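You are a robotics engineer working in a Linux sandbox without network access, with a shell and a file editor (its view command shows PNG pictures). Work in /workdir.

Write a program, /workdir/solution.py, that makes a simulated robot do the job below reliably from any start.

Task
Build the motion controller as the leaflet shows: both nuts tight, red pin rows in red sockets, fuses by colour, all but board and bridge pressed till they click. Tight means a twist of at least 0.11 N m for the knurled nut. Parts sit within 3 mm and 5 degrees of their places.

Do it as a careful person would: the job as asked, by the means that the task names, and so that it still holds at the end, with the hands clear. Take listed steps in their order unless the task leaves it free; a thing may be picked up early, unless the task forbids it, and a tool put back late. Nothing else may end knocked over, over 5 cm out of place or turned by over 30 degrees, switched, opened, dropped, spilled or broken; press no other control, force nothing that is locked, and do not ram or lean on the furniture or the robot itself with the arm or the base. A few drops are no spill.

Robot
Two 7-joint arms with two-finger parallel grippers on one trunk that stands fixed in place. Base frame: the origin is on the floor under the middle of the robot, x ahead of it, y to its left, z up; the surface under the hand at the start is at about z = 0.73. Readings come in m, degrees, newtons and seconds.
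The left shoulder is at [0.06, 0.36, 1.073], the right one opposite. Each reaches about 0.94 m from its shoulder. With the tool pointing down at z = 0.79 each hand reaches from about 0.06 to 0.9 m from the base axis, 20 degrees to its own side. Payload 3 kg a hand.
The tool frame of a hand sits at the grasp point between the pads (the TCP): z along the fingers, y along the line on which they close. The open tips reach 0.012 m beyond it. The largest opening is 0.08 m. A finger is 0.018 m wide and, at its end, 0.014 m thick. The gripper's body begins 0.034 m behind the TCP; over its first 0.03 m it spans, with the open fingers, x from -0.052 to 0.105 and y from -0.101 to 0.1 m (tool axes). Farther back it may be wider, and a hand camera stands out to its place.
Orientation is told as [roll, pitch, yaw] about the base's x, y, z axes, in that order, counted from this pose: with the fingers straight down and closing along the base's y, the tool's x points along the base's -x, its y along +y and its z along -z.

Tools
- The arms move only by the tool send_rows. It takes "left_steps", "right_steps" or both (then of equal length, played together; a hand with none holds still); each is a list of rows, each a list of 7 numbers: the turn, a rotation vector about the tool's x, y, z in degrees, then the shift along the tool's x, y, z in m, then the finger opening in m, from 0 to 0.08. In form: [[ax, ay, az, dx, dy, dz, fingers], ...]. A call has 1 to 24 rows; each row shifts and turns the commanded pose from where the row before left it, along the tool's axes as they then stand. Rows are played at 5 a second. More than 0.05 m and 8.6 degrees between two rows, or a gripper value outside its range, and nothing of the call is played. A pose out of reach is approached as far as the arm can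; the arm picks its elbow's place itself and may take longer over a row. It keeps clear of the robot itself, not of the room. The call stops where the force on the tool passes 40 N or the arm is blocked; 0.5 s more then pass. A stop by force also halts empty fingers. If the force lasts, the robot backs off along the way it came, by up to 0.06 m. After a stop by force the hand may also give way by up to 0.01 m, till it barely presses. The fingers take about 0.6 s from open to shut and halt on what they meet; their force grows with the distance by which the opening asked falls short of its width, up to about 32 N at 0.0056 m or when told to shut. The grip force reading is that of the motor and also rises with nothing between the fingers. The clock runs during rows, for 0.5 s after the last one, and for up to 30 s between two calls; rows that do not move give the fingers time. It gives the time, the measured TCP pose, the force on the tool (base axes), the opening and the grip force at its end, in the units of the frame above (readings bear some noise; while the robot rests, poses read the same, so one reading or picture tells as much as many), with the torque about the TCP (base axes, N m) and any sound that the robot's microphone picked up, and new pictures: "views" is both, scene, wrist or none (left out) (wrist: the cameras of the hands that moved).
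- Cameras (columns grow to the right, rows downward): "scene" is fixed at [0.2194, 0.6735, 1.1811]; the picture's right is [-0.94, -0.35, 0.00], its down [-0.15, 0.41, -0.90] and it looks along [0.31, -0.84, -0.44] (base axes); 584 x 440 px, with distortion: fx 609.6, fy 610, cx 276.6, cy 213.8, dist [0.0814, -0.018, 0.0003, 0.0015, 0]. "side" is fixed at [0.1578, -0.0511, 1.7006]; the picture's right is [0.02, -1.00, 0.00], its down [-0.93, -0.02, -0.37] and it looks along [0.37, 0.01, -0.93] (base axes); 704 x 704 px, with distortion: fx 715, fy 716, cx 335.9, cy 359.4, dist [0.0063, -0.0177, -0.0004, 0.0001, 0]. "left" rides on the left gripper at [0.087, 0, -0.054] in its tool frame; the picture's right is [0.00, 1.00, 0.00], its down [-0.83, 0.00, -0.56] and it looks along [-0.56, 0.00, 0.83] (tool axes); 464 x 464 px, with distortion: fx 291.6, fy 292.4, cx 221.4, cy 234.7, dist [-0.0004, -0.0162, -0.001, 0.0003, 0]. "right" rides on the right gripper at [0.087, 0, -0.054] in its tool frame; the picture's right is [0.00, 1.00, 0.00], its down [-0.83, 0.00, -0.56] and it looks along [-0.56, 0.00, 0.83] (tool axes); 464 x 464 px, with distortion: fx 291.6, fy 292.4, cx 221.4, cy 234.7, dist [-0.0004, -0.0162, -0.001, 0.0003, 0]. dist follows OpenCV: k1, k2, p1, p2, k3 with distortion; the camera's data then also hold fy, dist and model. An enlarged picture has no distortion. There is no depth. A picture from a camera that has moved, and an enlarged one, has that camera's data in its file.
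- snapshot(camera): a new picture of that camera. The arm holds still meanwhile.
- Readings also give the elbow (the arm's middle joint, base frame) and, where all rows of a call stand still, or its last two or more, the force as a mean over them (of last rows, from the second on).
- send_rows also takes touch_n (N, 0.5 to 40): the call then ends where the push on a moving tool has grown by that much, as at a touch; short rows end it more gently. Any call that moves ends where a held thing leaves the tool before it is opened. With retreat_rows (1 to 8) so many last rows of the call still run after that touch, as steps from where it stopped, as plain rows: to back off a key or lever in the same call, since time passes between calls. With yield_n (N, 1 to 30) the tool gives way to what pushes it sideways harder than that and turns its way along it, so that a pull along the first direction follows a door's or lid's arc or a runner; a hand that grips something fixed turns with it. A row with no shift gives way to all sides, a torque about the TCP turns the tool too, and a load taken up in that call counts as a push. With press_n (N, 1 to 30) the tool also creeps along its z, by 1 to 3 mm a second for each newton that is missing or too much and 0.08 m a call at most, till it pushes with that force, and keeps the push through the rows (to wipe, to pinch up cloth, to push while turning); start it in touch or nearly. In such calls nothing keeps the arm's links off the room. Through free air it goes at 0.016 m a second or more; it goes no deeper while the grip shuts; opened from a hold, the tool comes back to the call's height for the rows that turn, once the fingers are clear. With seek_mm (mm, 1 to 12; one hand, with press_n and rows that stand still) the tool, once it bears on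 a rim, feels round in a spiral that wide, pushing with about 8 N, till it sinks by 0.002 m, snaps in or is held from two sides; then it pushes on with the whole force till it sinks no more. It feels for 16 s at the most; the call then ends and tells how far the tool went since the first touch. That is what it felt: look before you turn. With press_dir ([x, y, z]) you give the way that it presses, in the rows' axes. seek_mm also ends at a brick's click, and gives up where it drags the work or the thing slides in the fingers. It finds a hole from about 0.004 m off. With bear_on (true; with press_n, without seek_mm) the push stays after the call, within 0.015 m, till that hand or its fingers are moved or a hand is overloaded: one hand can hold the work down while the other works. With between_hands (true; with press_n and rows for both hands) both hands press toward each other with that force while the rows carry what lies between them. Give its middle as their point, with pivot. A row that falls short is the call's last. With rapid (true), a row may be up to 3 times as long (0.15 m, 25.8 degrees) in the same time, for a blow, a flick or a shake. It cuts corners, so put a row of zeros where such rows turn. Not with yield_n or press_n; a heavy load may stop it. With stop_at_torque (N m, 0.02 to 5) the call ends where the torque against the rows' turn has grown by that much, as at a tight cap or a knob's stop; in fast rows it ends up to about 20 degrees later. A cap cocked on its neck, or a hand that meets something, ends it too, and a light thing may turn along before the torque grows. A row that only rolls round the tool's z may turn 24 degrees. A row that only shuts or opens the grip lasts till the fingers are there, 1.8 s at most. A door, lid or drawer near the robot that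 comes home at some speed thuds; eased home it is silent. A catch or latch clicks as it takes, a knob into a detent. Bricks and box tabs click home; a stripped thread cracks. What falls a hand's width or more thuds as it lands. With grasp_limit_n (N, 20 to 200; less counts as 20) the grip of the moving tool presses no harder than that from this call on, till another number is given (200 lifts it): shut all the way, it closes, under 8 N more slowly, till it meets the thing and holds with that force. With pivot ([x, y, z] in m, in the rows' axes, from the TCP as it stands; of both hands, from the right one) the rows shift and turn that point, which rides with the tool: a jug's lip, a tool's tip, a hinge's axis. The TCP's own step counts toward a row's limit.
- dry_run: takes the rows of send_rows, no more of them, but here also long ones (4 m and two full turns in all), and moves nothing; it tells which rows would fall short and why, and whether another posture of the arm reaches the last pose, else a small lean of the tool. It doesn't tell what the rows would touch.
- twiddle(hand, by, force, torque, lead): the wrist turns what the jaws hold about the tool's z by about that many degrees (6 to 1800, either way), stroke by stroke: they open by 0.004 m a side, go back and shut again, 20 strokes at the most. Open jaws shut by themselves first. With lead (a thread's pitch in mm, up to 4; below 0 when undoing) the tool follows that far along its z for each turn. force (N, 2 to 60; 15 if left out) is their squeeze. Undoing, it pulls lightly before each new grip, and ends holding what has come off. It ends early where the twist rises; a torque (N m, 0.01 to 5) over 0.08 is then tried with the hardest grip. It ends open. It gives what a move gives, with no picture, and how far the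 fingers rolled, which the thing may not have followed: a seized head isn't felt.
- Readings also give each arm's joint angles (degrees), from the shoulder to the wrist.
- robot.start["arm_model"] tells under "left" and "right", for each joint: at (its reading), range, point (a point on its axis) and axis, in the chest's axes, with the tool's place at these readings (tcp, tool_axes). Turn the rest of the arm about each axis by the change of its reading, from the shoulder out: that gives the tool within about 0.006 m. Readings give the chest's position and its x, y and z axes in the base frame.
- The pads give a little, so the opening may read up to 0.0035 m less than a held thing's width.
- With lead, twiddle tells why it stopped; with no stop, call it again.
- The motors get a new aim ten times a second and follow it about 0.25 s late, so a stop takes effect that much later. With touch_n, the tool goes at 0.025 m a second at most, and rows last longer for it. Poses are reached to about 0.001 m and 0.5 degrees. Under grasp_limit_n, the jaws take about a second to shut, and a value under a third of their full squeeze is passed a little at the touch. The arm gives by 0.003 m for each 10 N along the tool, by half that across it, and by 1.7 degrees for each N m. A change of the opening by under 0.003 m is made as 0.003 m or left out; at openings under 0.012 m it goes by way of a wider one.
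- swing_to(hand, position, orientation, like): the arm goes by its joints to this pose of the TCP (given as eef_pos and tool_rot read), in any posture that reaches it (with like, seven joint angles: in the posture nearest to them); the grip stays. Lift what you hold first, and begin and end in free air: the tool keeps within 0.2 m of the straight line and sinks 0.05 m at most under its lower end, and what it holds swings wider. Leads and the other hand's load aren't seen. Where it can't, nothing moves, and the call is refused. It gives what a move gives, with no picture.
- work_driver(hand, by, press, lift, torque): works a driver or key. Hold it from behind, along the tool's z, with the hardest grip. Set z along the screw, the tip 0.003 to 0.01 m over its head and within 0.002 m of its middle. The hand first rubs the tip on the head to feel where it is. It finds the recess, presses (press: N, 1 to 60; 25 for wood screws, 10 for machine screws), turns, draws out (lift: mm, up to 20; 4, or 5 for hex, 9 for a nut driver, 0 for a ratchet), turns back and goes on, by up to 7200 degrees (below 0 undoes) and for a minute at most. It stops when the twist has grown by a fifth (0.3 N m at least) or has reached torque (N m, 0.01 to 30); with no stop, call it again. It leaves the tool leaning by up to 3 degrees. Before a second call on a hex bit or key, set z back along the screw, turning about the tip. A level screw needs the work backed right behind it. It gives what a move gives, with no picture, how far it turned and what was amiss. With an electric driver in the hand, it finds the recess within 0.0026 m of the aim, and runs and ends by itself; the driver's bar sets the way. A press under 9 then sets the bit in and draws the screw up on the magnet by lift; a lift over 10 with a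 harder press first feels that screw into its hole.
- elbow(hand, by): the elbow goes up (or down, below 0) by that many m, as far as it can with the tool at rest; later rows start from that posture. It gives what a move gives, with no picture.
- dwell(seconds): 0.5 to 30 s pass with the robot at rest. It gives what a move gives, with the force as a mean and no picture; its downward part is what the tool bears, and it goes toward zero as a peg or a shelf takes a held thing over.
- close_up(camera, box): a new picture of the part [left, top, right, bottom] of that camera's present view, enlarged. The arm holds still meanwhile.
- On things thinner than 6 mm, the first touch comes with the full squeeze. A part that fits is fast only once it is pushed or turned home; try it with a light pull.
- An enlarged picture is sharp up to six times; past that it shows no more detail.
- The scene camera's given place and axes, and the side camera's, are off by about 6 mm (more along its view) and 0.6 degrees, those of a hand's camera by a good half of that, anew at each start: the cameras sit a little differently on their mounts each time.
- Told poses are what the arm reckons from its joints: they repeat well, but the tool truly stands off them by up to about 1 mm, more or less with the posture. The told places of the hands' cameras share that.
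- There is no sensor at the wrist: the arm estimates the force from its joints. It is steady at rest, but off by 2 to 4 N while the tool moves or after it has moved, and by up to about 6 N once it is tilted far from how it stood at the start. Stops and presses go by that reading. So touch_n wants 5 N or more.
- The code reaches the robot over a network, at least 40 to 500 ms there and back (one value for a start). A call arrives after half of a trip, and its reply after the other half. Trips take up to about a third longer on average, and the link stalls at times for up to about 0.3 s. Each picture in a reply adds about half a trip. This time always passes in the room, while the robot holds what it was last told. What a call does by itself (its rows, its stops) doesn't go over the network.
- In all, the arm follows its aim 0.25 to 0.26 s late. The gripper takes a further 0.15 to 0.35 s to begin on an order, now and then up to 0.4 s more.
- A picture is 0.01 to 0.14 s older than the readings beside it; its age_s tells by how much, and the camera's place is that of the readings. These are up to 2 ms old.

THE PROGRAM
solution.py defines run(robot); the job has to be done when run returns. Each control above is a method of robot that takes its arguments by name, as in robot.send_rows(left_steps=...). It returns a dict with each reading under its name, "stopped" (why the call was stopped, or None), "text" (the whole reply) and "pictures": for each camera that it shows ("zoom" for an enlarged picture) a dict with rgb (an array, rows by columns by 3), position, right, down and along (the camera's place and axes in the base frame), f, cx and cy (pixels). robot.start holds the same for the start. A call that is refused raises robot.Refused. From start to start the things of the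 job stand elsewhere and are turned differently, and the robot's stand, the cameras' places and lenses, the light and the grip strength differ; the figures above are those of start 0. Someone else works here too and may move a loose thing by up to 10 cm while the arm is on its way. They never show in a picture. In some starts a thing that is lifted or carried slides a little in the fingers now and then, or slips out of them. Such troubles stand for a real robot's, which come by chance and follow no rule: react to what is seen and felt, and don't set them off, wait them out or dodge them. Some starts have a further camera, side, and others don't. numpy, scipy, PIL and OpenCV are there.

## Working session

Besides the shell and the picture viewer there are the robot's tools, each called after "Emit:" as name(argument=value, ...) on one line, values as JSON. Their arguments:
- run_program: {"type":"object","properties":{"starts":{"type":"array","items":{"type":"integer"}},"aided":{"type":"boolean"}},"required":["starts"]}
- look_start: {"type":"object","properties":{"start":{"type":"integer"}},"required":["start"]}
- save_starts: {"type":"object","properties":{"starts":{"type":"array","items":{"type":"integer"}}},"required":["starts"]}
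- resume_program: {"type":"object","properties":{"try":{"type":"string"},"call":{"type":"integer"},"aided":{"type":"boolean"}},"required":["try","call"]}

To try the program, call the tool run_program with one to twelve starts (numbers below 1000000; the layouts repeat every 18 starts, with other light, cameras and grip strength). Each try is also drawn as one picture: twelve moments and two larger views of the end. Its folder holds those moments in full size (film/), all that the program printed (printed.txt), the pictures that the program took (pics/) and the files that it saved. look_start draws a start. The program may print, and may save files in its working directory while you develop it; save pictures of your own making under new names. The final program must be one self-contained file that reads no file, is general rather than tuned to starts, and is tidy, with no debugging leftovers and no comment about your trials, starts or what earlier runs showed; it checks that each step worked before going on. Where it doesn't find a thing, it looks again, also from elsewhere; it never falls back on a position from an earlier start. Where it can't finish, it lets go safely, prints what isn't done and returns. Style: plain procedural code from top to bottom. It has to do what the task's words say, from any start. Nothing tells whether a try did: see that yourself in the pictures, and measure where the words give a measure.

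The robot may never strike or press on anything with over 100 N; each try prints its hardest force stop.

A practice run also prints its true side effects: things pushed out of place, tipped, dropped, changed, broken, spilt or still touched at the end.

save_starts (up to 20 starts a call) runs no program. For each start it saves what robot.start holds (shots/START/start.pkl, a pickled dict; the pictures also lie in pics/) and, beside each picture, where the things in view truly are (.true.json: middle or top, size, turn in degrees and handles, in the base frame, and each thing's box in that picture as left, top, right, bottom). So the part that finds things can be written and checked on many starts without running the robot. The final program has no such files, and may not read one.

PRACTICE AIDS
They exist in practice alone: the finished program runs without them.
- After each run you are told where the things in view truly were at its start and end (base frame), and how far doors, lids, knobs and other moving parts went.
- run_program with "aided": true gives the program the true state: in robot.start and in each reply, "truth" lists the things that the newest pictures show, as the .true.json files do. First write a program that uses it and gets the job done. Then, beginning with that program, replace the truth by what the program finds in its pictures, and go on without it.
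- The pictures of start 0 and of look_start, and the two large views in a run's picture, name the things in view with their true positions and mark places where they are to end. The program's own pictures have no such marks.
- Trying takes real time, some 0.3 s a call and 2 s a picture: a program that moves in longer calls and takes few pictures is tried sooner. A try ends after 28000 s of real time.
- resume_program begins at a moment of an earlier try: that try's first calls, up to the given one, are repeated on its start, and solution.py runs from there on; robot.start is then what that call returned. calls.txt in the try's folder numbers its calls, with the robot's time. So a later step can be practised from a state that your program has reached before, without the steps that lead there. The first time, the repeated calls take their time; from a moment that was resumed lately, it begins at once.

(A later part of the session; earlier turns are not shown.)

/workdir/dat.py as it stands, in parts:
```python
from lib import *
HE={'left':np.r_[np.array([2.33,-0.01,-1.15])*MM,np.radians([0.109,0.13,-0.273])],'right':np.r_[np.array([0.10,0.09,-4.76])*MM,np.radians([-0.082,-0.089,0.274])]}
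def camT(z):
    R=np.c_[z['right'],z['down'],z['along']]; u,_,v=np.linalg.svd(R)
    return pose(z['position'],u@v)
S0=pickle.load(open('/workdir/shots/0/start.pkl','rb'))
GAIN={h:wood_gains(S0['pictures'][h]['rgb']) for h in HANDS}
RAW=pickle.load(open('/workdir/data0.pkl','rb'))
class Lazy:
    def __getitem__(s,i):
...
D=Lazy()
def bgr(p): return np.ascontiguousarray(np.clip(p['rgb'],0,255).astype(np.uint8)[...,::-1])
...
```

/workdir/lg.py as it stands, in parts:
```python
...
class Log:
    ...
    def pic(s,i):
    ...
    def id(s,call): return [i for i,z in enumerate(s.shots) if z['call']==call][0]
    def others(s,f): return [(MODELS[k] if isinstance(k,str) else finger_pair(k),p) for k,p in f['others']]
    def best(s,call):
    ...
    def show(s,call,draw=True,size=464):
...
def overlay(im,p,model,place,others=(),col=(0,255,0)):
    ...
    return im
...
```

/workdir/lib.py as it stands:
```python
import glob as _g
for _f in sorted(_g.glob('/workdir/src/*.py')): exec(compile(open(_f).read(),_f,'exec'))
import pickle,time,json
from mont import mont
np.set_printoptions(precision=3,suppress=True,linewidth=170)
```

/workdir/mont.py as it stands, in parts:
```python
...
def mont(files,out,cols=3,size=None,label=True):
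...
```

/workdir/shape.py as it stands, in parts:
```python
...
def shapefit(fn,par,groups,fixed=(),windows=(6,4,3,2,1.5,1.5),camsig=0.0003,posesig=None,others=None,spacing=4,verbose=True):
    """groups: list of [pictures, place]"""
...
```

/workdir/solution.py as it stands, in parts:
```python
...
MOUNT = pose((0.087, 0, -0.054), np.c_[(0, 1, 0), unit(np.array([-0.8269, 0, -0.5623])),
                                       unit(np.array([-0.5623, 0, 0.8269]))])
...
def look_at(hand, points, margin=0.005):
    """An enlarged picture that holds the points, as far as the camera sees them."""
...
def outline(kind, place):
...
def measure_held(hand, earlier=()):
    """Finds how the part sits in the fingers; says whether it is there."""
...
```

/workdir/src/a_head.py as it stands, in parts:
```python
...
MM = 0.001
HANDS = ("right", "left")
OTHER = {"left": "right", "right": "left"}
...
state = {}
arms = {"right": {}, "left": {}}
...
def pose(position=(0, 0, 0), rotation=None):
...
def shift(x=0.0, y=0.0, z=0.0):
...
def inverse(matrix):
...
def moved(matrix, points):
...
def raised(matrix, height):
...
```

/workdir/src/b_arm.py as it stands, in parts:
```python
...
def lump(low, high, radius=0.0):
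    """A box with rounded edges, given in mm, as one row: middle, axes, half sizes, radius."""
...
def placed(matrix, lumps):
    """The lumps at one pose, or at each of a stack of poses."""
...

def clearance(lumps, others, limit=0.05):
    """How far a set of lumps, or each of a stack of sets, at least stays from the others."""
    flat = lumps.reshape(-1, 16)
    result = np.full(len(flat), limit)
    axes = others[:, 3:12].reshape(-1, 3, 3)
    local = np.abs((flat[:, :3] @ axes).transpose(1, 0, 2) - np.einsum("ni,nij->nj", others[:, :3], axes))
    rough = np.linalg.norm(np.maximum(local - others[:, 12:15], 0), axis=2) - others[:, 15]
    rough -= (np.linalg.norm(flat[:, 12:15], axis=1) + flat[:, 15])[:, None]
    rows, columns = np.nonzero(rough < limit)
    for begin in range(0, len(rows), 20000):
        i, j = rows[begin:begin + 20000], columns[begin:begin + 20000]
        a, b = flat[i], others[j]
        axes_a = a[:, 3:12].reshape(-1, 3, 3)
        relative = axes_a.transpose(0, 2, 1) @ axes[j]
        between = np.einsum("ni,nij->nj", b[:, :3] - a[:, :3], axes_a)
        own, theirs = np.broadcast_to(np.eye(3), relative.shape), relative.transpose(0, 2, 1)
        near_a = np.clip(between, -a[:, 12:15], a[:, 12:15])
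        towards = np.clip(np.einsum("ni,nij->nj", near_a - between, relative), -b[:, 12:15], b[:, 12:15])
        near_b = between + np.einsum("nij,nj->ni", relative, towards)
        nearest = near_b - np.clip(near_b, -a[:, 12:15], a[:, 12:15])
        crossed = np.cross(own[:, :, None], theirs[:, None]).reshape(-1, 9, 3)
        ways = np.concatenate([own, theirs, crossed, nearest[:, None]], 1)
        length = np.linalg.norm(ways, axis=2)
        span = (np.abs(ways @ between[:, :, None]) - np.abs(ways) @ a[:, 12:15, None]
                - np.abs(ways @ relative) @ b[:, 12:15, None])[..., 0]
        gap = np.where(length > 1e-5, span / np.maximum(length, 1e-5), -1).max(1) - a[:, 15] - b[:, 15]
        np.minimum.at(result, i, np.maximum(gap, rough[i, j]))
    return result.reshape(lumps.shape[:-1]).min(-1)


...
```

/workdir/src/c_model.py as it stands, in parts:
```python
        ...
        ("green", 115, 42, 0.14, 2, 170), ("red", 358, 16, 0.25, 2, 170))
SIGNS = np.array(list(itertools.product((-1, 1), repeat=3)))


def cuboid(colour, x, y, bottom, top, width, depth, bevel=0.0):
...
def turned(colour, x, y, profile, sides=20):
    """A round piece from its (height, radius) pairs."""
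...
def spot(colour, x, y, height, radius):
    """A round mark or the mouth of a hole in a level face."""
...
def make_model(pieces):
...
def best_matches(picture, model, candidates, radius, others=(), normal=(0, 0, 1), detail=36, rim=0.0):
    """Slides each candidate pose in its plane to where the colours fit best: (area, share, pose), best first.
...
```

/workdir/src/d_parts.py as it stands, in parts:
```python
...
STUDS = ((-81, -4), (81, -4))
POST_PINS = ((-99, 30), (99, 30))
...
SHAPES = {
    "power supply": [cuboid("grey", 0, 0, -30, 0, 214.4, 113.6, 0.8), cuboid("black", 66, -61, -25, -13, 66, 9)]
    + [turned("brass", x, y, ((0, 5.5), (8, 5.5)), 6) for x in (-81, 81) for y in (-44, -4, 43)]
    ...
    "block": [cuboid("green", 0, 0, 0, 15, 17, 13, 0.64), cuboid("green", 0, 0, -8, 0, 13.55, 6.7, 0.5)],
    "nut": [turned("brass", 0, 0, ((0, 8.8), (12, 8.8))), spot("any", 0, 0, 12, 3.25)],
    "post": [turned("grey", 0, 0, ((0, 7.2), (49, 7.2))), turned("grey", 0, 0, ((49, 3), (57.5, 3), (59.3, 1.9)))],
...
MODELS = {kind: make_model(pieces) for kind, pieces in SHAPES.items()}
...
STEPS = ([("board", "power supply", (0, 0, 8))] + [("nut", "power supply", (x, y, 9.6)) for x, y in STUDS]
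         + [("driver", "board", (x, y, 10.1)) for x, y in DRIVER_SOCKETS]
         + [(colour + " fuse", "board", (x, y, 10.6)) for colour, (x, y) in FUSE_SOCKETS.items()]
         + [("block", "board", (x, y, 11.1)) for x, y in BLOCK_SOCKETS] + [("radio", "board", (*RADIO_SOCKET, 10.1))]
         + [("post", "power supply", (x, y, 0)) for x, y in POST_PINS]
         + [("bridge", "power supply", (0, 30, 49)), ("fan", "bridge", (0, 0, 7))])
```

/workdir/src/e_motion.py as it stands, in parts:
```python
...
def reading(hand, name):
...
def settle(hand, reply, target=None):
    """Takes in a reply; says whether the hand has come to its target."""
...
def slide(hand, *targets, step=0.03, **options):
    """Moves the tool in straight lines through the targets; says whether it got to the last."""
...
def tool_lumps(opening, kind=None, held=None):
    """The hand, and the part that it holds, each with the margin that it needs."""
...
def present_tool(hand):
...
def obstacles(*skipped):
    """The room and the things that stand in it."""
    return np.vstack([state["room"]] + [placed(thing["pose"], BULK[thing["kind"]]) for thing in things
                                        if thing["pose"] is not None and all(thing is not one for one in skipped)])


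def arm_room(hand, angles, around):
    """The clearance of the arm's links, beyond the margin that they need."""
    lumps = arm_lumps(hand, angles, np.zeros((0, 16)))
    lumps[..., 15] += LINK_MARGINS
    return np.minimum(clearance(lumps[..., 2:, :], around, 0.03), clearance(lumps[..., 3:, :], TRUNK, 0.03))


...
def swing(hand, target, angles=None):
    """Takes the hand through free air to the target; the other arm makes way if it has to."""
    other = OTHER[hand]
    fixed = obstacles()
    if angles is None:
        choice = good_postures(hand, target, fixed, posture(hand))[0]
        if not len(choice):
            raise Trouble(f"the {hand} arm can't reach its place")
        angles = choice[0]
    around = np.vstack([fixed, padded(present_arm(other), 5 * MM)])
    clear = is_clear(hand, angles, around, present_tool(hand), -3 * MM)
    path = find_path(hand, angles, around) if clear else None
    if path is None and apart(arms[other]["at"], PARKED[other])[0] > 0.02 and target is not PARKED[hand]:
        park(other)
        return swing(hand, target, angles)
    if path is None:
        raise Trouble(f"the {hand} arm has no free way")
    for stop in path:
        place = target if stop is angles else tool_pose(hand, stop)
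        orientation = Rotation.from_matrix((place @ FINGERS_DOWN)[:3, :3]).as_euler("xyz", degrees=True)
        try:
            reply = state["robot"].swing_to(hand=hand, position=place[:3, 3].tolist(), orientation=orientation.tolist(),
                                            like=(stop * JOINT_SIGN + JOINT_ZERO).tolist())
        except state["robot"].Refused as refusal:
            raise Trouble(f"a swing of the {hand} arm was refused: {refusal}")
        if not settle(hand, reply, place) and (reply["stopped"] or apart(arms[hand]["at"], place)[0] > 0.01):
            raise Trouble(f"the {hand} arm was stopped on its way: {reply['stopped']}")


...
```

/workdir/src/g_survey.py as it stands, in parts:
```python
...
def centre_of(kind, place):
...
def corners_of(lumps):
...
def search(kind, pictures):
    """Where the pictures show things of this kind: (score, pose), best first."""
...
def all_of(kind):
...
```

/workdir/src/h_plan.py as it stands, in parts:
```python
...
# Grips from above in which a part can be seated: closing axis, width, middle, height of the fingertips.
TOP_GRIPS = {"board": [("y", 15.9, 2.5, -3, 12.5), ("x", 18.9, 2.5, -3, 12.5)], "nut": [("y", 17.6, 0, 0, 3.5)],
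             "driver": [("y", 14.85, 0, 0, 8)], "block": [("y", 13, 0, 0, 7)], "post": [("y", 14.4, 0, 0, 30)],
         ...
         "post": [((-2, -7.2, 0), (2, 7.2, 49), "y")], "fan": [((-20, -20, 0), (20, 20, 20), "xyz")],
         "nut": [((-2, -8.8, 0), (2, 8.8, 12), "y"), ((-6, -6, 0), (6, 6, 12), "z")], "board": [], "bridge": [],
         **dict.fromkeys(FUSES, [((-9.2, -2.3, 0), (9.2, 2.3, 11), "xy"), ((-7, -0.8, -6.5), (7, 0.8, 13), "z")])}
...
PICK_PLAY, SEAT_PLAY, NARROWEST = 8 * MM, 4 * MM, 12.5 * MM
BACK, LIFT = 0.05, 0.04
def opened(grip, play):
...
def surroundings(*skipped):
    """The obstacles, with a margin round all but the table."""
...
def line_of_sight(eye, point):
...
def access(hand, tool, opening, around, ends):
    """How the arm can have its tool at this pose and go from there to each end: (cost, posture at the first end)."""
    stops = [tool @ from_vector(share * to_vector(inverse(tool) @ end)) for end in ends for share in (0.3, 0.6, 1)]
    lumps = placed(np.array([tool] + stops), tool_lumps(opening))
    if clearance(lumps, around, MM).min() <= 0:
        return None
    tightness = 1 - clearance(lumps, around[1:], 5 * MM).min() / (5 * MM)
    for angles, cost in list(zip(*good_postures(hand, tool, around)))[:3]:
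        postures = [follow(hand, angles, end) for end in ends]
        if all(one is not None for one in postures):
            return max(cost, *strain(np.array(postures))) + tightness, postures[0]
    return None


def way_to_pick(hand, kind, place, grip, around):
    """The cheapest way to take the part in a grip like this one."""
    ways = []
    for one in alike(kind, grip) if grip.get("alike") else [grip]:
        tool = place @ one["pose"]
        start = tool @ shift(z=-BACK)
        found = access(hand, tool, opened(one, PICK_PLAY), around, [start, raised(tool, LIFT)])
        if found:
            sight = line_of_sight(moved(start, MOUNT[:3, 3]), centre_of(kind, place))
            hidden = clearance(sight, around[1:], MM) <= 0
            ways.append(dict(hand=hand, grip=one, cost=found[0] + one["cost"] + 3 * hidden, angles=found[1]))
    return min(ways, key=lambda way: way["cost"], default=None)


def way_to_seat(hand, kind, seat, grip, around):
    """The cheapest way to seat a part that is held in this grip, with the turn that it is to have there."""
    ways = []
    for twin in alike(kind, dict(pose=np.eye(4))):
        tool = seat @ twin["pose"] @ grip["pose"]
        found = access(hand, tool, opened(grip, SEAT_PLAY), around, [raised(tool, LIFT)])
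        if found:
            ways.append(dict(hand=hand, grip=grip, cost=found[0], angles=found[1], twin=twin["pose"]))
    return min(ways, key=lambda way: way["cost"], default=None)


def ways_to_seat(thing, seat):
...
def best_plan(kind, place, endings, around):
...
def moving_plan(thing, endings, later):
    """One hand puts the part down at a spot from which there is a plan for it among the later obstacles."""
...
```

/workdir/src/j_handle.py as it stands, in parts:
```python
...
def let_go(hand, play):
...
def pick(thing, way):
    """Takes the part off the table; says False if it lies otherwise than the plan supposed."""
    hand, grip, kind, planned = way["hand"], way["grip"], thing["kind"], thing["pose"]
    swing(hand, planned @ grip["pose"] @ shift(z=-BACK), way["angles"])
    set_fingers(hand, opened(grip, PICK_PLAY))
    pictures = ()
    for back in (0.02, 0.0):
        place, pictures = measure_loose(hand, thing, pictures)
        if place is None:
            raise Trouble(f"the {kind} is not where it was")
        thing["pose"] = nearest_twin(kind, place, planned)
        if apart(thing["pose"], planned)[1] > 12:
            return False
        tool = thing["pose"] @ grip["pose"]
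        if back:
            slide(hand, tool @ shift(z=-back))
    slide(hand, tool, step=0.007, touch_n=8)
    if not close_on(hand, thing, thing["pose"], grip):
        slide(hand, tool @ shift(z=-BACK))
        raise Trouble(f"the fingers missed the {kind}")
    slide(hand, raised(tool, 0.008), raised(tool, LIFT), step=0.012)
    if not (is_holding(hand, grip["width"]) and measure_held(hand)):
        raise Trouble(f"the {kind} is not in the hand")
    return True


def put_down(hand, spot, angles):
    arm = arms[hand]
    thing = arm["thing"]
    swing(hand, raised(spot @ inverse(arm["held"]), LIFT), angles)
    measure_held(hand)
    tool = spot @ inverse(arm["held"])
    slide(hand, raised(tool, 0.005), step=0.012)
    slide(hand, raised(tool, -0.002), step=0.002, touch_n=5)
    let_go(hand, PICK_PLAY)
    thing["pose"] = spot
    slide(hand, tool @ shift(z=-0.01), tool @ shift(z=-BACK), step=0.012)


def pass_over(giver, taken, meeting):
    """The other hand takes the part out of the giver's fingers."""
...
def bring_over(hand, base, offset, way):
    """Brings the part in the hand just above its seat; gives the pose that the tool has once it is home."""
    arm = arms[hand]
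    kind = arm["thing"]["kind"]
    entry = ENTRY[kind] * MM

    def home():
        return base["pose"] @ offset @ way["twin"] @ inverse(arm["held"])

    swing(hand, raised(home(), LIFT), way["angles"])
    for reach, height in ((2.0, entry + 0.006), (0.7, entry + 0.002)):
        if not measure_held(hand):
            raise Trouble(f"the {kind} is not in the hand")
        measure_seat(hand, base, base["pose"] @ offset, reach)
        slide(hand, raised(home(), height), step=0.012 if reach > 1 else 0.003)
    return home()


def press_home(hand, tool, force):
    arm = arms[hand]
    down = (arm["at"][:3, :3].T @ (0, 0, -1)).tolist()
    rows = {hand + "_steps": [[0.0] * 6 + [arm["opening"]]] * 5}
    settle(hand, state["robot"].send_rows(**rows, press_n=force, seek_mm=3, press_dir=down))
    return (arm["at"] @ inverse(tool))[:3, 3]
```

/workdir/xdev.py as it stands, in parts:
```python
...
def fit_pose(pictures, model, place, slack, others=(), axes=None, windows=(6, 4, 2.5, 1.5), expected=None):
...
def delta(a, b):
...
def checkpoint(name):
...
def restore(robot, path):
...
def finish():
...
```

View /workdir/v/a.jpg

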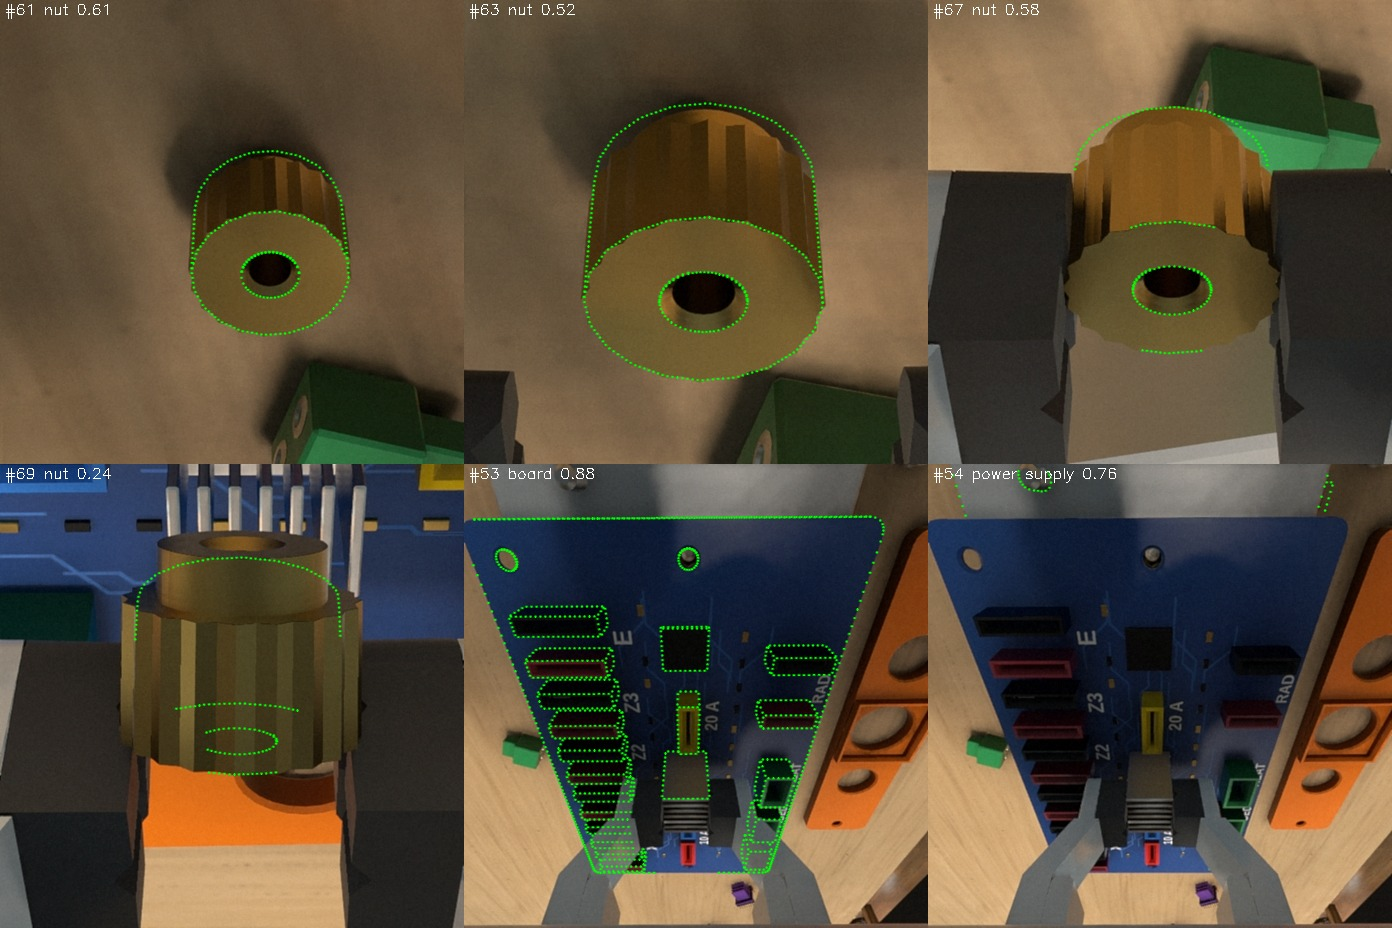

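```bash
cd /workdir; cat shape.py | head -40; cat > t9.py <<'EOF'
from lg import *
L=Log('011'); P={c:L.pic(L.id(c)) for c in (61,63,67,69)}
def nut(R,H,r,h,hole=3.25): return make_model([turned("brass",0,0,((h,R),(H,R))),spot("any",0,0,H,hole),turned("brass",0,0,((0,r),(h,r))),spot("any",0,0,0,hole)])
f63=L.best(63); f67=L.best(67); f69=L.best(69)
tool=P[69]['pose']@inverse(P[67]['pose'])
for R in (8.8,9.0):
 for H,h in ((12,3),(13,3),(14,3),(14,4),(15,4),(16,4),(15,5),(16,5)):
  for r in (6,6.5):
    m=nut(R,H,r,h); out=[]
    s=f63['out'][0]@shift(z=(12-H)*MM); a,sa=fit_pose([P[61],P[63]],m,s,(3,3,3,.3,.3,1),windows=(12,8,6,4,2.5,1.5))
    s=f67['out'][0]@shift(z=(12-H)*MM); b,sb=fit_pose([P[67]],m,s,(3,3,3,2,2,1),L.others(f67),windows=(12,8,6,4,2.5,1.5))
    ax=f69['axes']; best=(None,0)
    for ang in (-55,-45,45,55):
        c=moved(tool@b,(0,0,0.008)); s=pose(c)@pose(rotation=Rotation.from_rotvec(ax[:,1]*np.radians(ang)).as_matrix())@pose(-c)@tool@b
        g=best_matches(P[69],m,[s],0.006,L.others(f69)[:1],ax[:,0])[0][2]
        o=fit_pose([P[69]],m,g,(3,3,3,2,10,2),[],ax,windows=(14,10,8,6,4,2.5,1.5))
        if o[1]>best[1]: best=o
    print(R,H,h,r,f'{sa:.2f} z{a[2,3]:.4f} {sb:.2f} {best[1]:.2f}')
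EOF
export OMP_NUM_THREADS=1 OPENBLAS_NUM_THREADS=1; python3 t9.py
```

```text
from dat import *
def draw(p,model,place,others=[],scale=2,spacing=2.5,img=None,col=(0,255,0)):
    if img is None: img=cv2.resize(bgr(p),None,fx=scale,fy=scale,interpolation=cv2.INTER_CUBIC)
    e=visible_edges(p,model,place,others,spacing)
    for u,v in (project(p,moved(place,e['points']))+0.5)*scale-0.5:
        img[int(round(v)),int(round(u))]=col
    return img
def shapefit(fn,par,groups,fixed=(),windows=(6,4,3,2,1.5,1.5),camsig=0.0003,posesig=None,others=None,spacing=4,verbose=True):
    """groups: list of [pictures, place]"""
    names=[k for k in par if k not in fixed]; par0=dict(par); par=dict(par)
    pics=[(g,p) for g,(ps,_) in enumerate(groups) for p in ps]
    places=[g[1].copy() for g in groups]; cams=np.zeros((len(pics),3))
    corners=lambda q: np.vstack([c for _,c in fn(**q)])*MM
    start=[x.copy() for x in places]
    for w in windows:
        model=make_model(fn(**par)); c0=corners(par)
        dc=np.array([corners({**par,k:par[k]+0.01})-c0 for k in names]).reshape(len(names),len(c0),3)/0.01
        n=len(names)+6*len(groups)+3*len(pics); A=[];B=[];W=[]
        for i,(g,p) in enumerate(pics):
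            q=dict(p,pose=shift(*cams[i])@p['pose'])
            e=visible_edges(q,model,places[g],others or [],spacing)
            if len(e['points'])<5: continue
            P=moved(places[g],e['points']); px=project(q,P)
            off,wt=find_edges(q,px,e,w)
            G=np.stack([((project(q,P+1e-5*a)-px)*e['normal']).sum(1)/1e-5 for a in np.eye(3)],1)
            Gl=G@places[g][:3,:3]; J=np.zeros((len(px),n)); ed=model['edges'][e['edge']]; s=e['share'][:,None]
            for k in range(len(names)): J[:,k]=((dc[k][ed[:,0]]*(1-s)+dc[k][ed[:,1]]*s)*Gl).sum(1)
            o=len(names)+6*g; J[:,o:o+3]=Gl; J[:,o+3:o+6]=np.cross(e['points'],Gl)
            o=len(names)+6*len(groups)+3*i; J[:,o:o+3]=-G
            A.append(J);B.append(off);W.append(wt)
        A=np.vstack(A);B=np.concatenate(B);W=np.concatenate(W)
        sig=np.r_[np.full(len(names),0.5),np.tile(posesig if posesig is not None else [0.01]*3+[0.1]*3,len(groups)),np.full(3*len(pics),camsig)]
        cur=np.r_[[par[k]-par0[k] for k in names],np.concatenate([to_vector(inverse(a)@b) for a,b in zip(start,places)]),cams.ravel()]
        x=np.zeros(n)
        for it in range(8):
            r=B-A@x; ww=W/(1+(r/(w*(0.6 if it<3 else 0.25)))**2)/2
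            H=A.T@(A*ww[:,None])+np.diag(1/sig**2)
            x=np.linalg.solve(H,A.T@(ww*B)-cur/sig**2)
        for k,d in zip(names,x): par[k]+=d
        for g in range(len(groups)): places[g]=places[g]@from_vector(x[len(names)+6*g:][:6])
8.8 12 3 6 0.53 z0.7331 0.53 0.29
8.8 12 3 6.5 0.52 z0.7331 0.46 0.24
8.8 13 3 6 0.57 z0.7320 0.61 0.38
8.8 13 3 6.5 0.57 z0.7320 0.56 0.29
8.8 14 3 6 0.57 z0.7309 0.58 0.38
8.8 14 3 6.5 0.58 z0.7309 0.60 0.37
8.8 14 4 6 0.56 z0.7311 0.60 0.39
8.8 14 4 6.5 0.59 z0.7309 0.75 0.36
8.8 15 4 6 0.55 z0.7299 0.54 0.48
8.8 15 4 6.5 0.53 z0.7299 0.58 0.47
8.8 16 4 6 0.54 z0.7289 0.50 0.41
8.8 16 4 6.5 0.52 z0.7289 0.51 0.37
8.8 15 5 6 0.55 z0.7299 0.58 0.35
8.8 15 5 6.5 0.54 z0.7300 0.57 0.37
8.8 16 5 6 0.55 z0.7289 0.49 0.51
8.8 16 5 6.5 0.54 z0.7289 0.46 0.47
9.0 12 3 6 0.51 z0.7325 0.56 0.29
9.0 12 3 6.5 0.50 z0.7325 0.51 0.31
9.0 13 3 6 0.54 z0.7315 0.61 0.33
9.0 13 3 6.5 0.53 z0.7315 0.52 0.45
9.0 14 3 6 0.49 z0.7305 0.60 0.32
9.0 14 3 6.5 0.51 z0.7305 0.61 0.30
9.0 14 4 6 0.53 z0.7305 0.62 0.34
9.0 14 4 6.5 0.58 z0.7305 0.74 0.33
9.0 15 4 6 0.48 z0.7295 0.53 0.37
9.0 15 4 6.5 0.47 z0.7295 0.59 0.37
9.0 16 4 6 0.48 z0.7285 0.50 0.44
9.0 16 4 6.5 0.46 z0.7285 0.52 0.39
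9.0 15 5 6 0.54 z0.7294 0.58 0.44
9.0 15 5 6.5 0.52 z0.7294 0.54 0.40
9.0 16 5 6 0.48 z0.7285 0.57 0.51
9.0 16 5 6.5 0.47 z0.7285 0.46 0.50
```

```bash
cd /workdir; sed -i '1s/.*/from lg import */' shape.py; tail -12 shape.py; cat > t9.py <<'EOF'
from shape import *
L=Log('011'); P={c:L.pic(L.id(c)) for c in (61,63,67,69)}
def nut(R,H,r,h,hole,hole2): return [turned("brass",0,0,((h,R),(H,R))),spot("any",0,0,H,hole),turned("brass",0,0,((0,r),(h,r))),turned("any",0,0,((-0.02,hole2),(0.1,hole2)))]
par=dict(R=8.9,H=14,r=6.5,h=4,hole=3.25,hole2=3.25)
f63=L.best(63); f67=L.best(67); f69=L.best(69); m=make_model(nut(**par))
tool=P[69]['pose']@inverse(P[67]['pose'])
a,sa=fit_pose([P[61],P[63]],m,f63['out'][0]@shift(z=-2*MM),(3,3,3,.3,.3,1),windows=(12,8,6,4,2.5,1.5))
b,sb=fit_pose([P[67]],m,f67['out'][0]@shift(z=-2*MM),(3,3,3,2,2,1),L.others(f67),windows=(12,8,6,4,2.5,1.5))
ax=f69['axes']; best=(None,0)
for ang in list(range(-70,-30,5))+list(range(30,70,5)):
  for dx in (-3,0,3,6):
    c=moved(tool@b,(0,0,0.008)); s=pose(c+ax[:,0]*dx*MM)@pose(rotation=Rotation.from_rotvec(ax[:,1]*np.radians(ang)).as_matrix())@pose(-c)@tool@b
    g=best_matches(P[69],m,[s],0.008,[],ax[:,0])[0][2]
    o=fit_pose([P[69]],m,g,(3,3,3,2,10,2),[],ax,windows=(14,10,8,6,4,2.5,1.5))
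    if o[1]>best[1]: best=o
print(best[1])
out=shapefit(nut,par,[[[P[61],P[63]],a],[[P[67]],b],[[P[69]],best[0]]]); par,pl=out[:2]; m=make_model(nut(**par))
print(par,pl[0][2,3])
mont([overlay(bgr(P[c]),P[c],m,q) for c,q in ((63,pl[0]),(67,pl[1]),(69,pl[2]))],'v/a.jpg',3,464)
EOF
export OMP_NUM_THREADS=1 OPENBLAS_NUM_THREADS=1; python3 t9.py
```

```text
def tri(obs):
    """obs: list of (index,u,v) -> point"""
    A=np.zeros((3,3));b=np.zeros(3)
    for i,u,v in obs:
        d=unit(rays(D[i],[u,v]));M=np.eye(3)-np.outer(d,d);A+=M;b+=M@D[i]['pose'][:3,3]
    return np.linalg.solve(A,b)
def kabsch(A,B):
    A=np.array(A,float);B=np.array(B,float)
    R=Rotation.align_vectors(B-B.mean(0),A-A.mean(0))[0].as_matrix()
    return pose(B.mean(0)-R@A.mean(0),R)
def show(out,model,name,idx=None,cols=3,scale=1.3,others=[]):
    mont([draw(p,model,pl,others,scale=scale) for k,(p,pl) in enumerate(out) if idx is None or k in idx],name,cols)
0.8312883435582822
median resid 0.48 inl 0.5674049133729671
R=8.90(0.12), H=13.96(0.19), r=6.39(0.09), h=4.00(0.06), hole=3.27(0.05), hole2=3.25(0.09)
[ 493.079 -307.157  730.898] [-0.64   0.134  0.025]
[ 492.654 -307.624  770.731] [-0.399  0.44   0.029]
[524.378 -48.681 820.195] [-52.822  15.461  99.659]
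cams [[-0.1, -0.0, 0.0], [0.1, 0.0, -0.0], [0.0, 0.0, -0.0], [-0.0, -0.0, -0.0]]
{'R': np.float64(8.895500320025208), 'H': np.float64(13.963214400332623), 'r': np.float64(6.392774042654433), 'h': np.float64(4.000693055110783), 'hole': np.float64(3.2736494617119805), 'hole2': np.float64(3.2544635748069255)} 0.730898347889458
```

View /workdir/v/a.jpg

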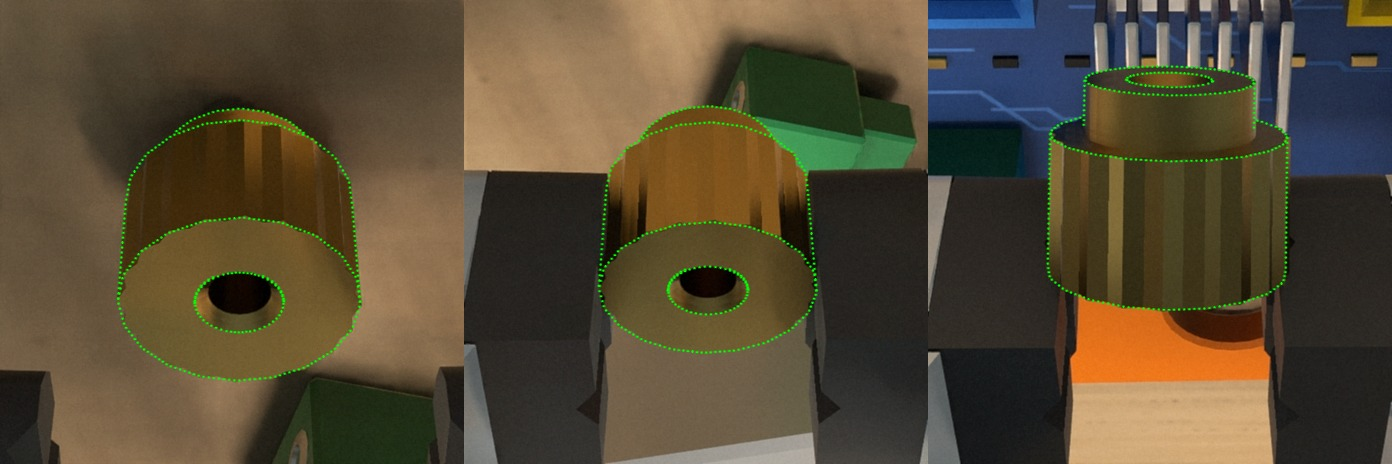

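```bash
cd /workdir; cat > t9.py <<'EOF'
from shape import *
L=Log('011'); P={c:L.pic(L.id(c)) for c in (36,38,51)}
def psu(W,D,H,s,t,k,p,pr): return [cuboid("grey", 0, 0, -H, 0, W, D, 0.8), cuboid("black", 66, -61, -25, -13, 66, 9)]+[turned("brass", x, y, ((0, 5.5), (s, 5.5)), 6) for x in (-81, 81) for y in (-44, -4, 43)]+[turned("any", x, y, ((s, 2), (t-1.7, 2), (t, 1)), 12) for x, y in STUDS]+ [turned("any", 81, 43, ((s, 1.9), (k-3, 1.9), (k, 0.6)), 12)]+[turned("any", x, y, ((0, pr), (p-2, pr), (p, 1.7)), 12) for x, y in POST_PINS]+[turned("black", x, y, ((-0.1, 2), (0.02, 2)), 8) for x in range(-60, 61, 8) for y in range(-32, 33, 8)]
par=dict(W=214.4,D=113.6,H=32,s=8,t=20,k=16.5,p=12.3,pr=3)
out=shapefit(psu,par,[[[P[36],P[38]],L.best(38)['out'][0]]],windows=(4,3,2,1.5)); par,pl=out[:2]; m=make_model(psu(**par))
mont([overlay(cv2.resize(bgr(P[c]),(928,928),interpolation=cv2.INTER_CUBIC),P[c],m,pl[0]) for c in (36,)],'v/a.jpg',1,928)
EOF
export OMP_NUM_THREADS=1 OPENBLAS_NUM_THREADS=1; python3 t9.py
```

```text
median resid 0.25 inl 0.9129455298662085
W=214.23(0.22), D=113.69(0.24), H=31.88(0.48), s=7.28(0.22), t=19.96(0.48), k=16.49(0.49), p=12.15(0.43), pr=2.92(0.18)
[ 507.993 -131.305  762.76 ] [  0.279  -0.176 -90.124]
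cams [[-0.0, -0.0, 0.0], [0.0, 0.0, -0.0]]
```

View /workdir/v/a.jpg

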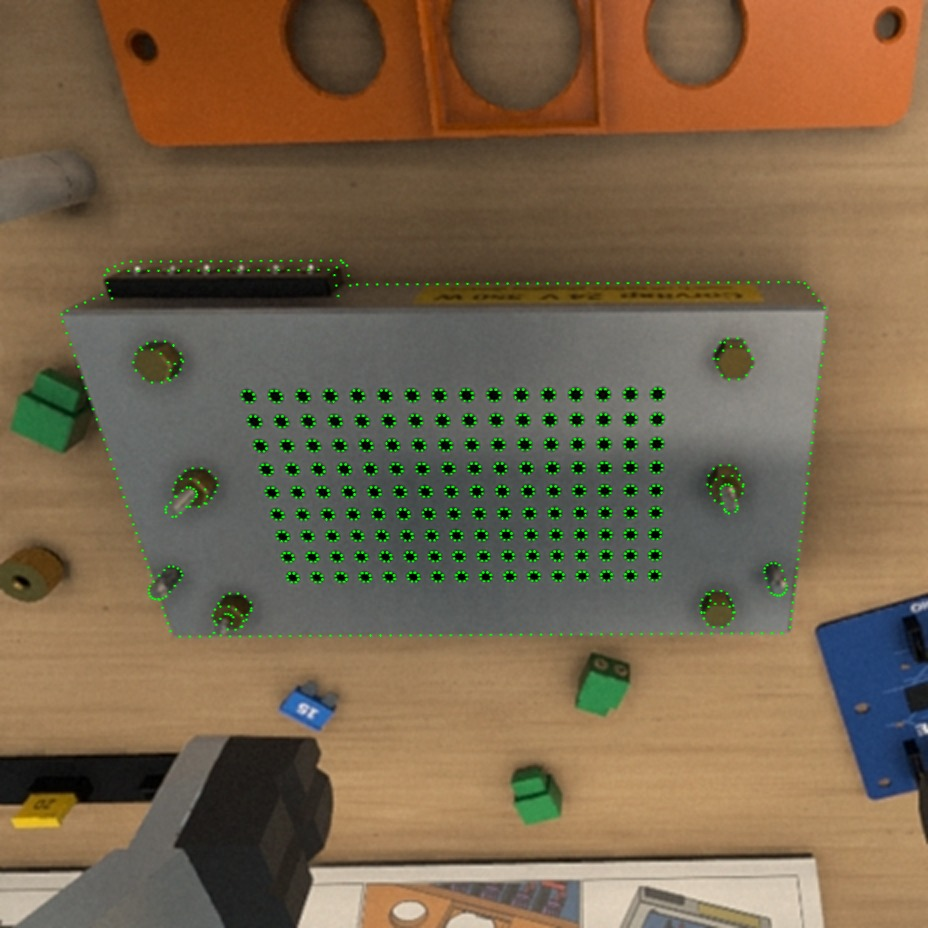

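```bash
cd /workdir; python3 - <<'EOF'
import re
def sub(f,a,b,n=1):
    s=open(f).read(); assert a in s,(f,a); open(f,'w').write(s.replace(a,b))
sub('src/d_parts.py','cuboid("grey", 0, 0, -30, 0, 214.4, 113.6, 0.8), cuboid("black", 66, -61, -25, -13, 66, 9)','cuboid("grey", 0, 0, -32, 0, 214.2, 113.7, 0.8), cuboid("black", 65, -60, -24, -12, 64, 7)')
sub('src/d_parts.py','''[turned("brass", 0, 0, ((0, 8.8), (12, 8.8))), spot("any", 0, 0, 12, 3.25)],''','''[turned("brass", 0, 0, ((4, 8.9), (14, 8.9))), turned("brass", 0, 0, ((0, 6.4), (4, 6.4))),
            spot("any", 0, 0, 14, 3.25), spot("any", 0, 0, 0.08, 3.25)],''')
sub('src/h_plan.py','"nut": [("y", 17.6, 0, 0, 3.5)]','"nut": [("y", 17.8, 0, 0, 6)]')
sub('src/h_plan.py','''[((-2, -8.8, 0), (2, 8.8, 12), "y"), ((-6, -6, 0), (6, 6, 12), "z")]''','''[((-2, -8.9, 4), (2, 8.9, 14), "y"), ((-4.5, -4.5, 0), (4.5, 4.5, 14), "z")]''')
sub('src/e_motion.py','''    """The room and the things that stand in it."""
''','''    """The room and the things that stand in it."""
    skipped += tuple(arm["thing"] for arm in arms.values())
''')
sub('src/e_motion.py','''def arm_room(''','''def ceiling():
    """The height of the tallest thing on the table."""
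    return np.max(corners_of(obstacles()[len(state["room"]):])[:, 2], initial=state["table"])


def headroom(tool, lumps):
    """By how much the tool has to rise to be well above all the things on the table."""
    return ceiling() + 0.018 - corners_of(placed(tool, lumps))[:, 2].min()


def airspace():
    return np.vstack([state["room"], lump((200, -700, 0), (950, 450, ceiling() / MM))])


def arm_room(''')
sub('src/e_motion.py','''    other = OTHER[hand]
    fixed = obstacles()
''','''    other = OTHER[hand]
    rise = headroom(arms[hand]["at"], present_tool(hand))
    if rise > 5 * MM:
        slide(hand, raised(arms[hand]["at"], rise))
    fixed = airspace()
''')
s=open('src/g_survey.py').read()
m=re.search(r'def corners_of.*?\n\n\n',s,re.S); open('src/g_survey.py','w').write(s.replace(m.group(0),''))
sub('src/b_arm.py','def clearance(',m.group(0)+'def clearance(')
sub('src/c_model.py','SIGNS = np.array(list(itertools.product((-1, 1), repeat=3)))\n','')
sub('src/a_head.py','HANDS = (','SIGNS = np.array(list(itertools.product((-1, 1), repeat=3)))\nHANDS = (')
sub('src/h_plan.py','''        start = tool @ shift(z=-BACK)
        found = access(hand, tool, opened(one, PICK_PLAY), around, [start, raised(tool, LIFT)])
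''','''        rise = max(headroom(tool, tool_lumps(one["width"], kind, inverse(one["pose"]))), LIFT)
        start = tool @ shift(z=rise / tool[2, 2])
        found = access(hand, tool, opened(one, PICK_PLAY), around, [start, raised(tool, rise)])
''')
sub('src/h_plan.py','''ways.append(dict(hand=hand, grip=one, cost=found[0] + one["cost"] + 3 * hidden, angles=found[1]))''','''ways.append(dict(hand=hand, grip=one, start=start, angles=found[1], cost=found[0] + one["cost"] + 3 * hidden))''')
sub('src/h_plan.py','''sight = line_of_sight(moved(start, MOUNT[:3, 3]), centre_of(kind, place))''','''sight = line_of_sight(moved(tool @ shift(z=-BACK), MOUNT[:3, 3]), centre_of(kind, place))''')
sub('src/h_plan.py','''        found = access(hand, tool, opened(grip, SEAT_PLAY), around, [raised(tool, LIFT)])
        if found:
            ways.append(dict(hand=hand, grip=grip, cost=found[0], angles=found[1], twin=twin["pose"]))''','''        start = raised(tool, max(headroom(tool, tool_lumps(grip["width"], kind, inverse(grip["pose"]))), LIFT))
        found = access(hand, tool, opened(grip, SEAT_PLAY), around, [start])
        if found:
            ways.append(dict(hand=hand, grip=grip, start=start, angles=found[1], cost=found[0], twin=twin["pose"]))''')
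sub('src/h_plan.py','for share in (0.3, 0.6, 1)]','for share in (0.15, 0.35, 0.6, 1)]')
sub('src/j_handle.py','''swing(hand, planned @ grip["pose"] @ shift(z=-BACK), way["angles"])''','''swing(hand, way["start"], way["angles"])''')
sub('src/j_handle.py','''swing(hand, raised(home(), LIFT), way["angles"])''','''swing(hand, way["start"], way["angles"])''')
sub('src/j_handle.py','''def put_down(hand, spot, angles):
    arm = arms[hand]
    thing = arm["thing"]
    swing(hand, raised(spot @ inverse(arm["held"]), LIFT), angles)
    measure_held(hand)
    tool = spot @ inverse(arm["held"])
''','''def put_down(spot, way):
    hand = way["hand"]
    arm = arms[hand]
    thing = arm["thing"]
    swing(hand, way["start"], way["angles"])
    measure_held(hand)
    tool = spot @ inverse(arm["held"])
    slide(hand, raised(tool, 0.02), step=0.02)
''')
sub('src/j_handle.py','''    return (arm["at"] @ inverse(tool))[:3, 3]''','''    return arm["at"][:3, 3] - tool[:3, 3]''')
EOF
cat > xf.py <<'EOF'
def fetch(kind, base, at, index=0):
    thing = [t for t in all_of(kind) if not t['seated']][index]; base = all_of(base)[0]; offset = pose(np.array(at) * MM)
    for _ in range(4):
        E = ways_to_seat(thing, base['pose'] @ offset); around = surroundings(thing)
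        plan = best_plan(kind, thing['pose'], E, around)
        if plan is None:
            plan = moving_plan(thing, E, around); print(kind, 'moving', plan['pick']['hand'], plan['spot'][:3, 3])
            if pick(thing, plan['pick']): put_down(plan['spot'], plan['drop'])
            continue
        print(kind, plan['pick']['hand'], 'meeting' in plan, round(plan['cost'], 1))
        if pick(thing, plan['pick']): break
    if 'meeting' in plan: pass_over(plan['pick']['hand'], plan['taken'], plan['meeting'])
    hand = plan['ending']['hand']
    return thing, hand, bring_over(hand, base, offset, plan['ending']), base, offset
def report(hand, tool, what=''):
    print('   ', what, 'off', ((arms[hand]['at'][:3, 3] - tool[:3, 3]) / MM).round(1), delta(tool, arms[hand]['at'])[3:], 'F', reading(hand, 'force'), 'T', reading(hand, 'wrist_torque'), 'gap', reading(hand, 'finger_gap'))
EOF
cat > x3.py <<'EOF'
def run(robot):
    restore(robot, '/workdir/runs/011_start0/cp_survey.pkl')
    try:
        thing, hand, tool, base, offset = fetch(*STEPS[0])
        slide(hand, raised(tool, -0.003), step=0.002, touch_n=6); report(hand, tool)
        let_go(hand, SEAT_PLAY); slide(hand, raised(arms[hand]['at'], LIFT)); thing.update(pose=base['pose'] @ offset, seated=True)
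        checkpoint('board')
        thing, hand, tool, base, offset = fetch(*STEPS[1])
        slide(hand, raised(tool, -0.003), step=0.002, touch_n=6); report(hand, tool)
        state['tool'] = tool; checkpoint('nut')
        for i in range(3):
            settle(hand, state['robot'].twiddle(hand=hand, by=360, force=15, lead=0.7, torque=0.2)); report(hand, tool)
            look_at(hand, outline('nut', thing['pose']), 0.02)
    finally: finish()
EOF
python3 build.py xdev.py xf.py x3.py; python3 -c "import ast;ast.parse(open('solution.py').read())"
```

```text
(no output)
```

Emit:
resume_program(try="011_start0", call=38)

```text
start 0: the program ran to its end; ended at 168 s after 47 calls; force stops 0; side effects: none; picture: runs/012_start0/film.png
truly, at the start (base frame, m): power supply middle [0.503, -0.131, 0.755], turned -90.0 degrees; control board middle [0.603, 0.095, 0.742], turned -70.0 degrees; fan bridge middle [0.383, -0.11, 0.736], turned 91.0 degrees; stepper driver middle [0.442, 0.121, 0.737], turned -56.0 degrees; stepper driver middle [0.569, 0.26, 0.737], turned -10.0 degrees; stepper driver middle [0.469, 0.238, 0.737], turned -176.0 degrees; stepper driver middle [0.38, 0.204, 0.737], turned -178.0 degrees; stepper driver middle [0.423, 0.058, 0.737], turned 23.0 degrees; stepper driver middle [0.385, 0.156, 0.737], turned 66.0 degrees; radio module middle [0.392, -0.346, 0.738], turned 6.0 degrees; ten amp fuse middle [0.579, -0.39, 0.733], turned -101.0 degrees; fifteen amp fuse middle [0.621, -0.211, 0.733], turned 50.0 degrees; twenty amp fuse middle [0.665, -0.327, 0.745], turned -89.0 degrees; terminal block middle [0.488, -0.268, 0.736], turned 58.0 degrees; terminal block middle [0.671, -0.121, 0.736], turned 108.0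 degrees; terminal block middle [0.61, -0.091, 0.736], turned -112.0 degrees
truly, at the end (base frame, m): power supply middle [0.504, -0.131, 0.755], turned -90.0 degrees; control board middle [0.507, -0.131, 0.782], turned -90.0 degrees; fan bridge middle [0.383, -0.11, 0.736], turned 91.0 degrees; stepper driver middle [0.442, 0.121, 0.737], turned -56.0 degrees; stepper driver middle [0.569, 0.26, 0.737], turned -10.0 degrees; stepper driver middle [0.469, 0.238, 0.737], turned -176.0 degrees; stepper driver middle [0.38, 0.204, 0.737], turned -178.0 degrees; stepper driver middle [0.423, 0.058, 0.737], turned 23.0 degrees; stepper driver middle [0.385, 0.156, 0.737], turned 66.0 degrees; radio module middle [0.392, -0.346, 0.738], turned 6.0 degrees; ten amp fuse middle [0.579, -0.39, 0.733], turned -101.0 degrees; fifteen amp fuse middle [0.621, -0.211, 0.733], turned 50.0 degrees; twenty amp fuse middle [0.665, -0.327, 0.745], turned -89.0 degrees; terminal block middle [0.488, -0.268, 0.736], turned 58.0 degrees; terminal block middle [0.671, -0.121, 0.736], turned 108.0 degrees; terminal block middle [0.61, -0.091, 0.736], turned -112.0 degrees
board right False 0.3
  #42 measure_loose right [-2.  -1.   0.8 -0.1  0.1  0. ] 0.87
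  #44 measure_loose right [ 0.1  0.  -0.1  0.1  0.1  0. ] 0.87
  #48 measure_held right [-0.2  0.1 -0.1  0.  -0.3  0.1] 0.89
  #51 measure_held right [-0. -0.  0. -0. -0. -0.] 0.89
  #52 seat [ 0.1 -0.6 -0.1  0.   0.  -0.1] 0.56
  #54 measure_held right [ 0.   0.  -0.   0.1  0.   0. ] 0.90
  #55 seat [-0.1 -0.  -0.2 -0.   0.  -0. ] 0.66
  #57 send_rows STOPPED: stopped in row 9 (right hand): the force on the tool changed by as much as was asked; the commanded pose now lies on the row's line, as far along as the tool got
     off [0.2 0.9 0.3] [-0.2 -0.2  0.2] F [-0.6 -1.1  2.6] T [-0.09  0.04  0.14] gap 0.0156
CHECKPOINT board call 59 time 65.3
nut right False 0.3
  #62 measure_loose right [-2.3  1.1 -0.2 -0.2 -0.  -3.2] 0.77
  #64 measure_loose right [-0.2 -0.2  0.2 -0.3  0.4  3. ] 0.60
  #68 measure_held right [-0.2 -1.   0.2 -0.  -0.1 -0. ] 0.72
  #71 measure_held right [ 0.   0.  -0.  -0.  -0.1 -0.1] 0.75
  #73 seat [-0.2  0.3  1.1 -0.2  0.1 -0.1] 0.80
  #75 measure_held right [ 0.1  0.1 -0.1 -0.1 -0.2 -0.1] 0.69
  #77 seat [-0.6 -0.3  0.2 -0.   0.1  0. ] 0.81
  #79 send_rows STOPPED: stopped in row 6 (right hand): the force on the tool changed by as much as was asked; the commanded pose now lies on the row's line, as far along as the tool got
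     off [-0.7  0.4  3.9] [ 0.2  0.2 -0.2] F [ 0.5 -0.8  1.6] T [ 0.14 -0.17  0.16] gap 0.0167
CHECKPOINT nut call 79 time 85.1
  #80 twiddle fingers rolled: 360.0 | strokes: 3
     off [-1.3 -2.   3.2] [ -0.4  -0.2 179.9] F [ 0.6 -1.8  0. ] T [0.12 0.01 0.09] gap 0.0279
  #82 twiddle fingers rolled: 360.0 | strokes: 4
     off [ 0.7 -0.2  2.4] [   0.2   -0.3 -179.1] F [-0.2 -0.9  0.3] T [ 0.05 -0.19  0.14] gap 0.0282
  #84 twiddle fingers rolled: 360.0 | strokes: 4
     off [2.7 0.7 3.1] [   0.5   -1.1 -179.2] F [-0.4 -0.2 -1.2] T [-0.03 -0.3   0.05] gap 0.048
```

```bash
cd /workdir; export OMP_NUM_THREADS=1 OPENBLAS_NUM_THREADS=1; tail -9 runs/012_start0/calls.txt; cat > t9.py <<'EOF'
from lg import *
L=Log('012'); f=L.best(77); psu=f['out'][0]; ims=[]
for c in (81,83,85):
    p=L.pic(L.id(c)); m=MODELS['nut']
    pl,s=max((fit_pose([p],m,psu@shift(-.081,-.004,.0096+dz*MM),(.3,.3,3,.5,.5,1),windows=(12,8,6,4,2.5,1.5)) for dz in (0,1,2,3,4)),key=lambda x:x[1])
    print((inverse(psu)@pl)[:3,3]/MM-(-81,-4,9.6),s); ims.append(overlay(bgr(p),p,m,pl))
mont(ims+[L.show(c) for c in (75,76,77)],'v/a.jpg',3,464)
EOF
python3 t9.py
```

```text
77 82.1 s close_up
78 83.3 s send_rows
79 85.1 s send_rows
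80 104.2 s twiddle
81 104.3 s close_up
82 132.8 s twiddle
83 132.9 s close_up
84 168.2 s twiddle
85 168.3 s close_up
[ 0.303 -0.043  3.347] 0.7844311377245509
[ 0.303 -0.061  2.543] 0.7897897897897898
[-0.434  0.104  2.436] 0.7915407854984894
```

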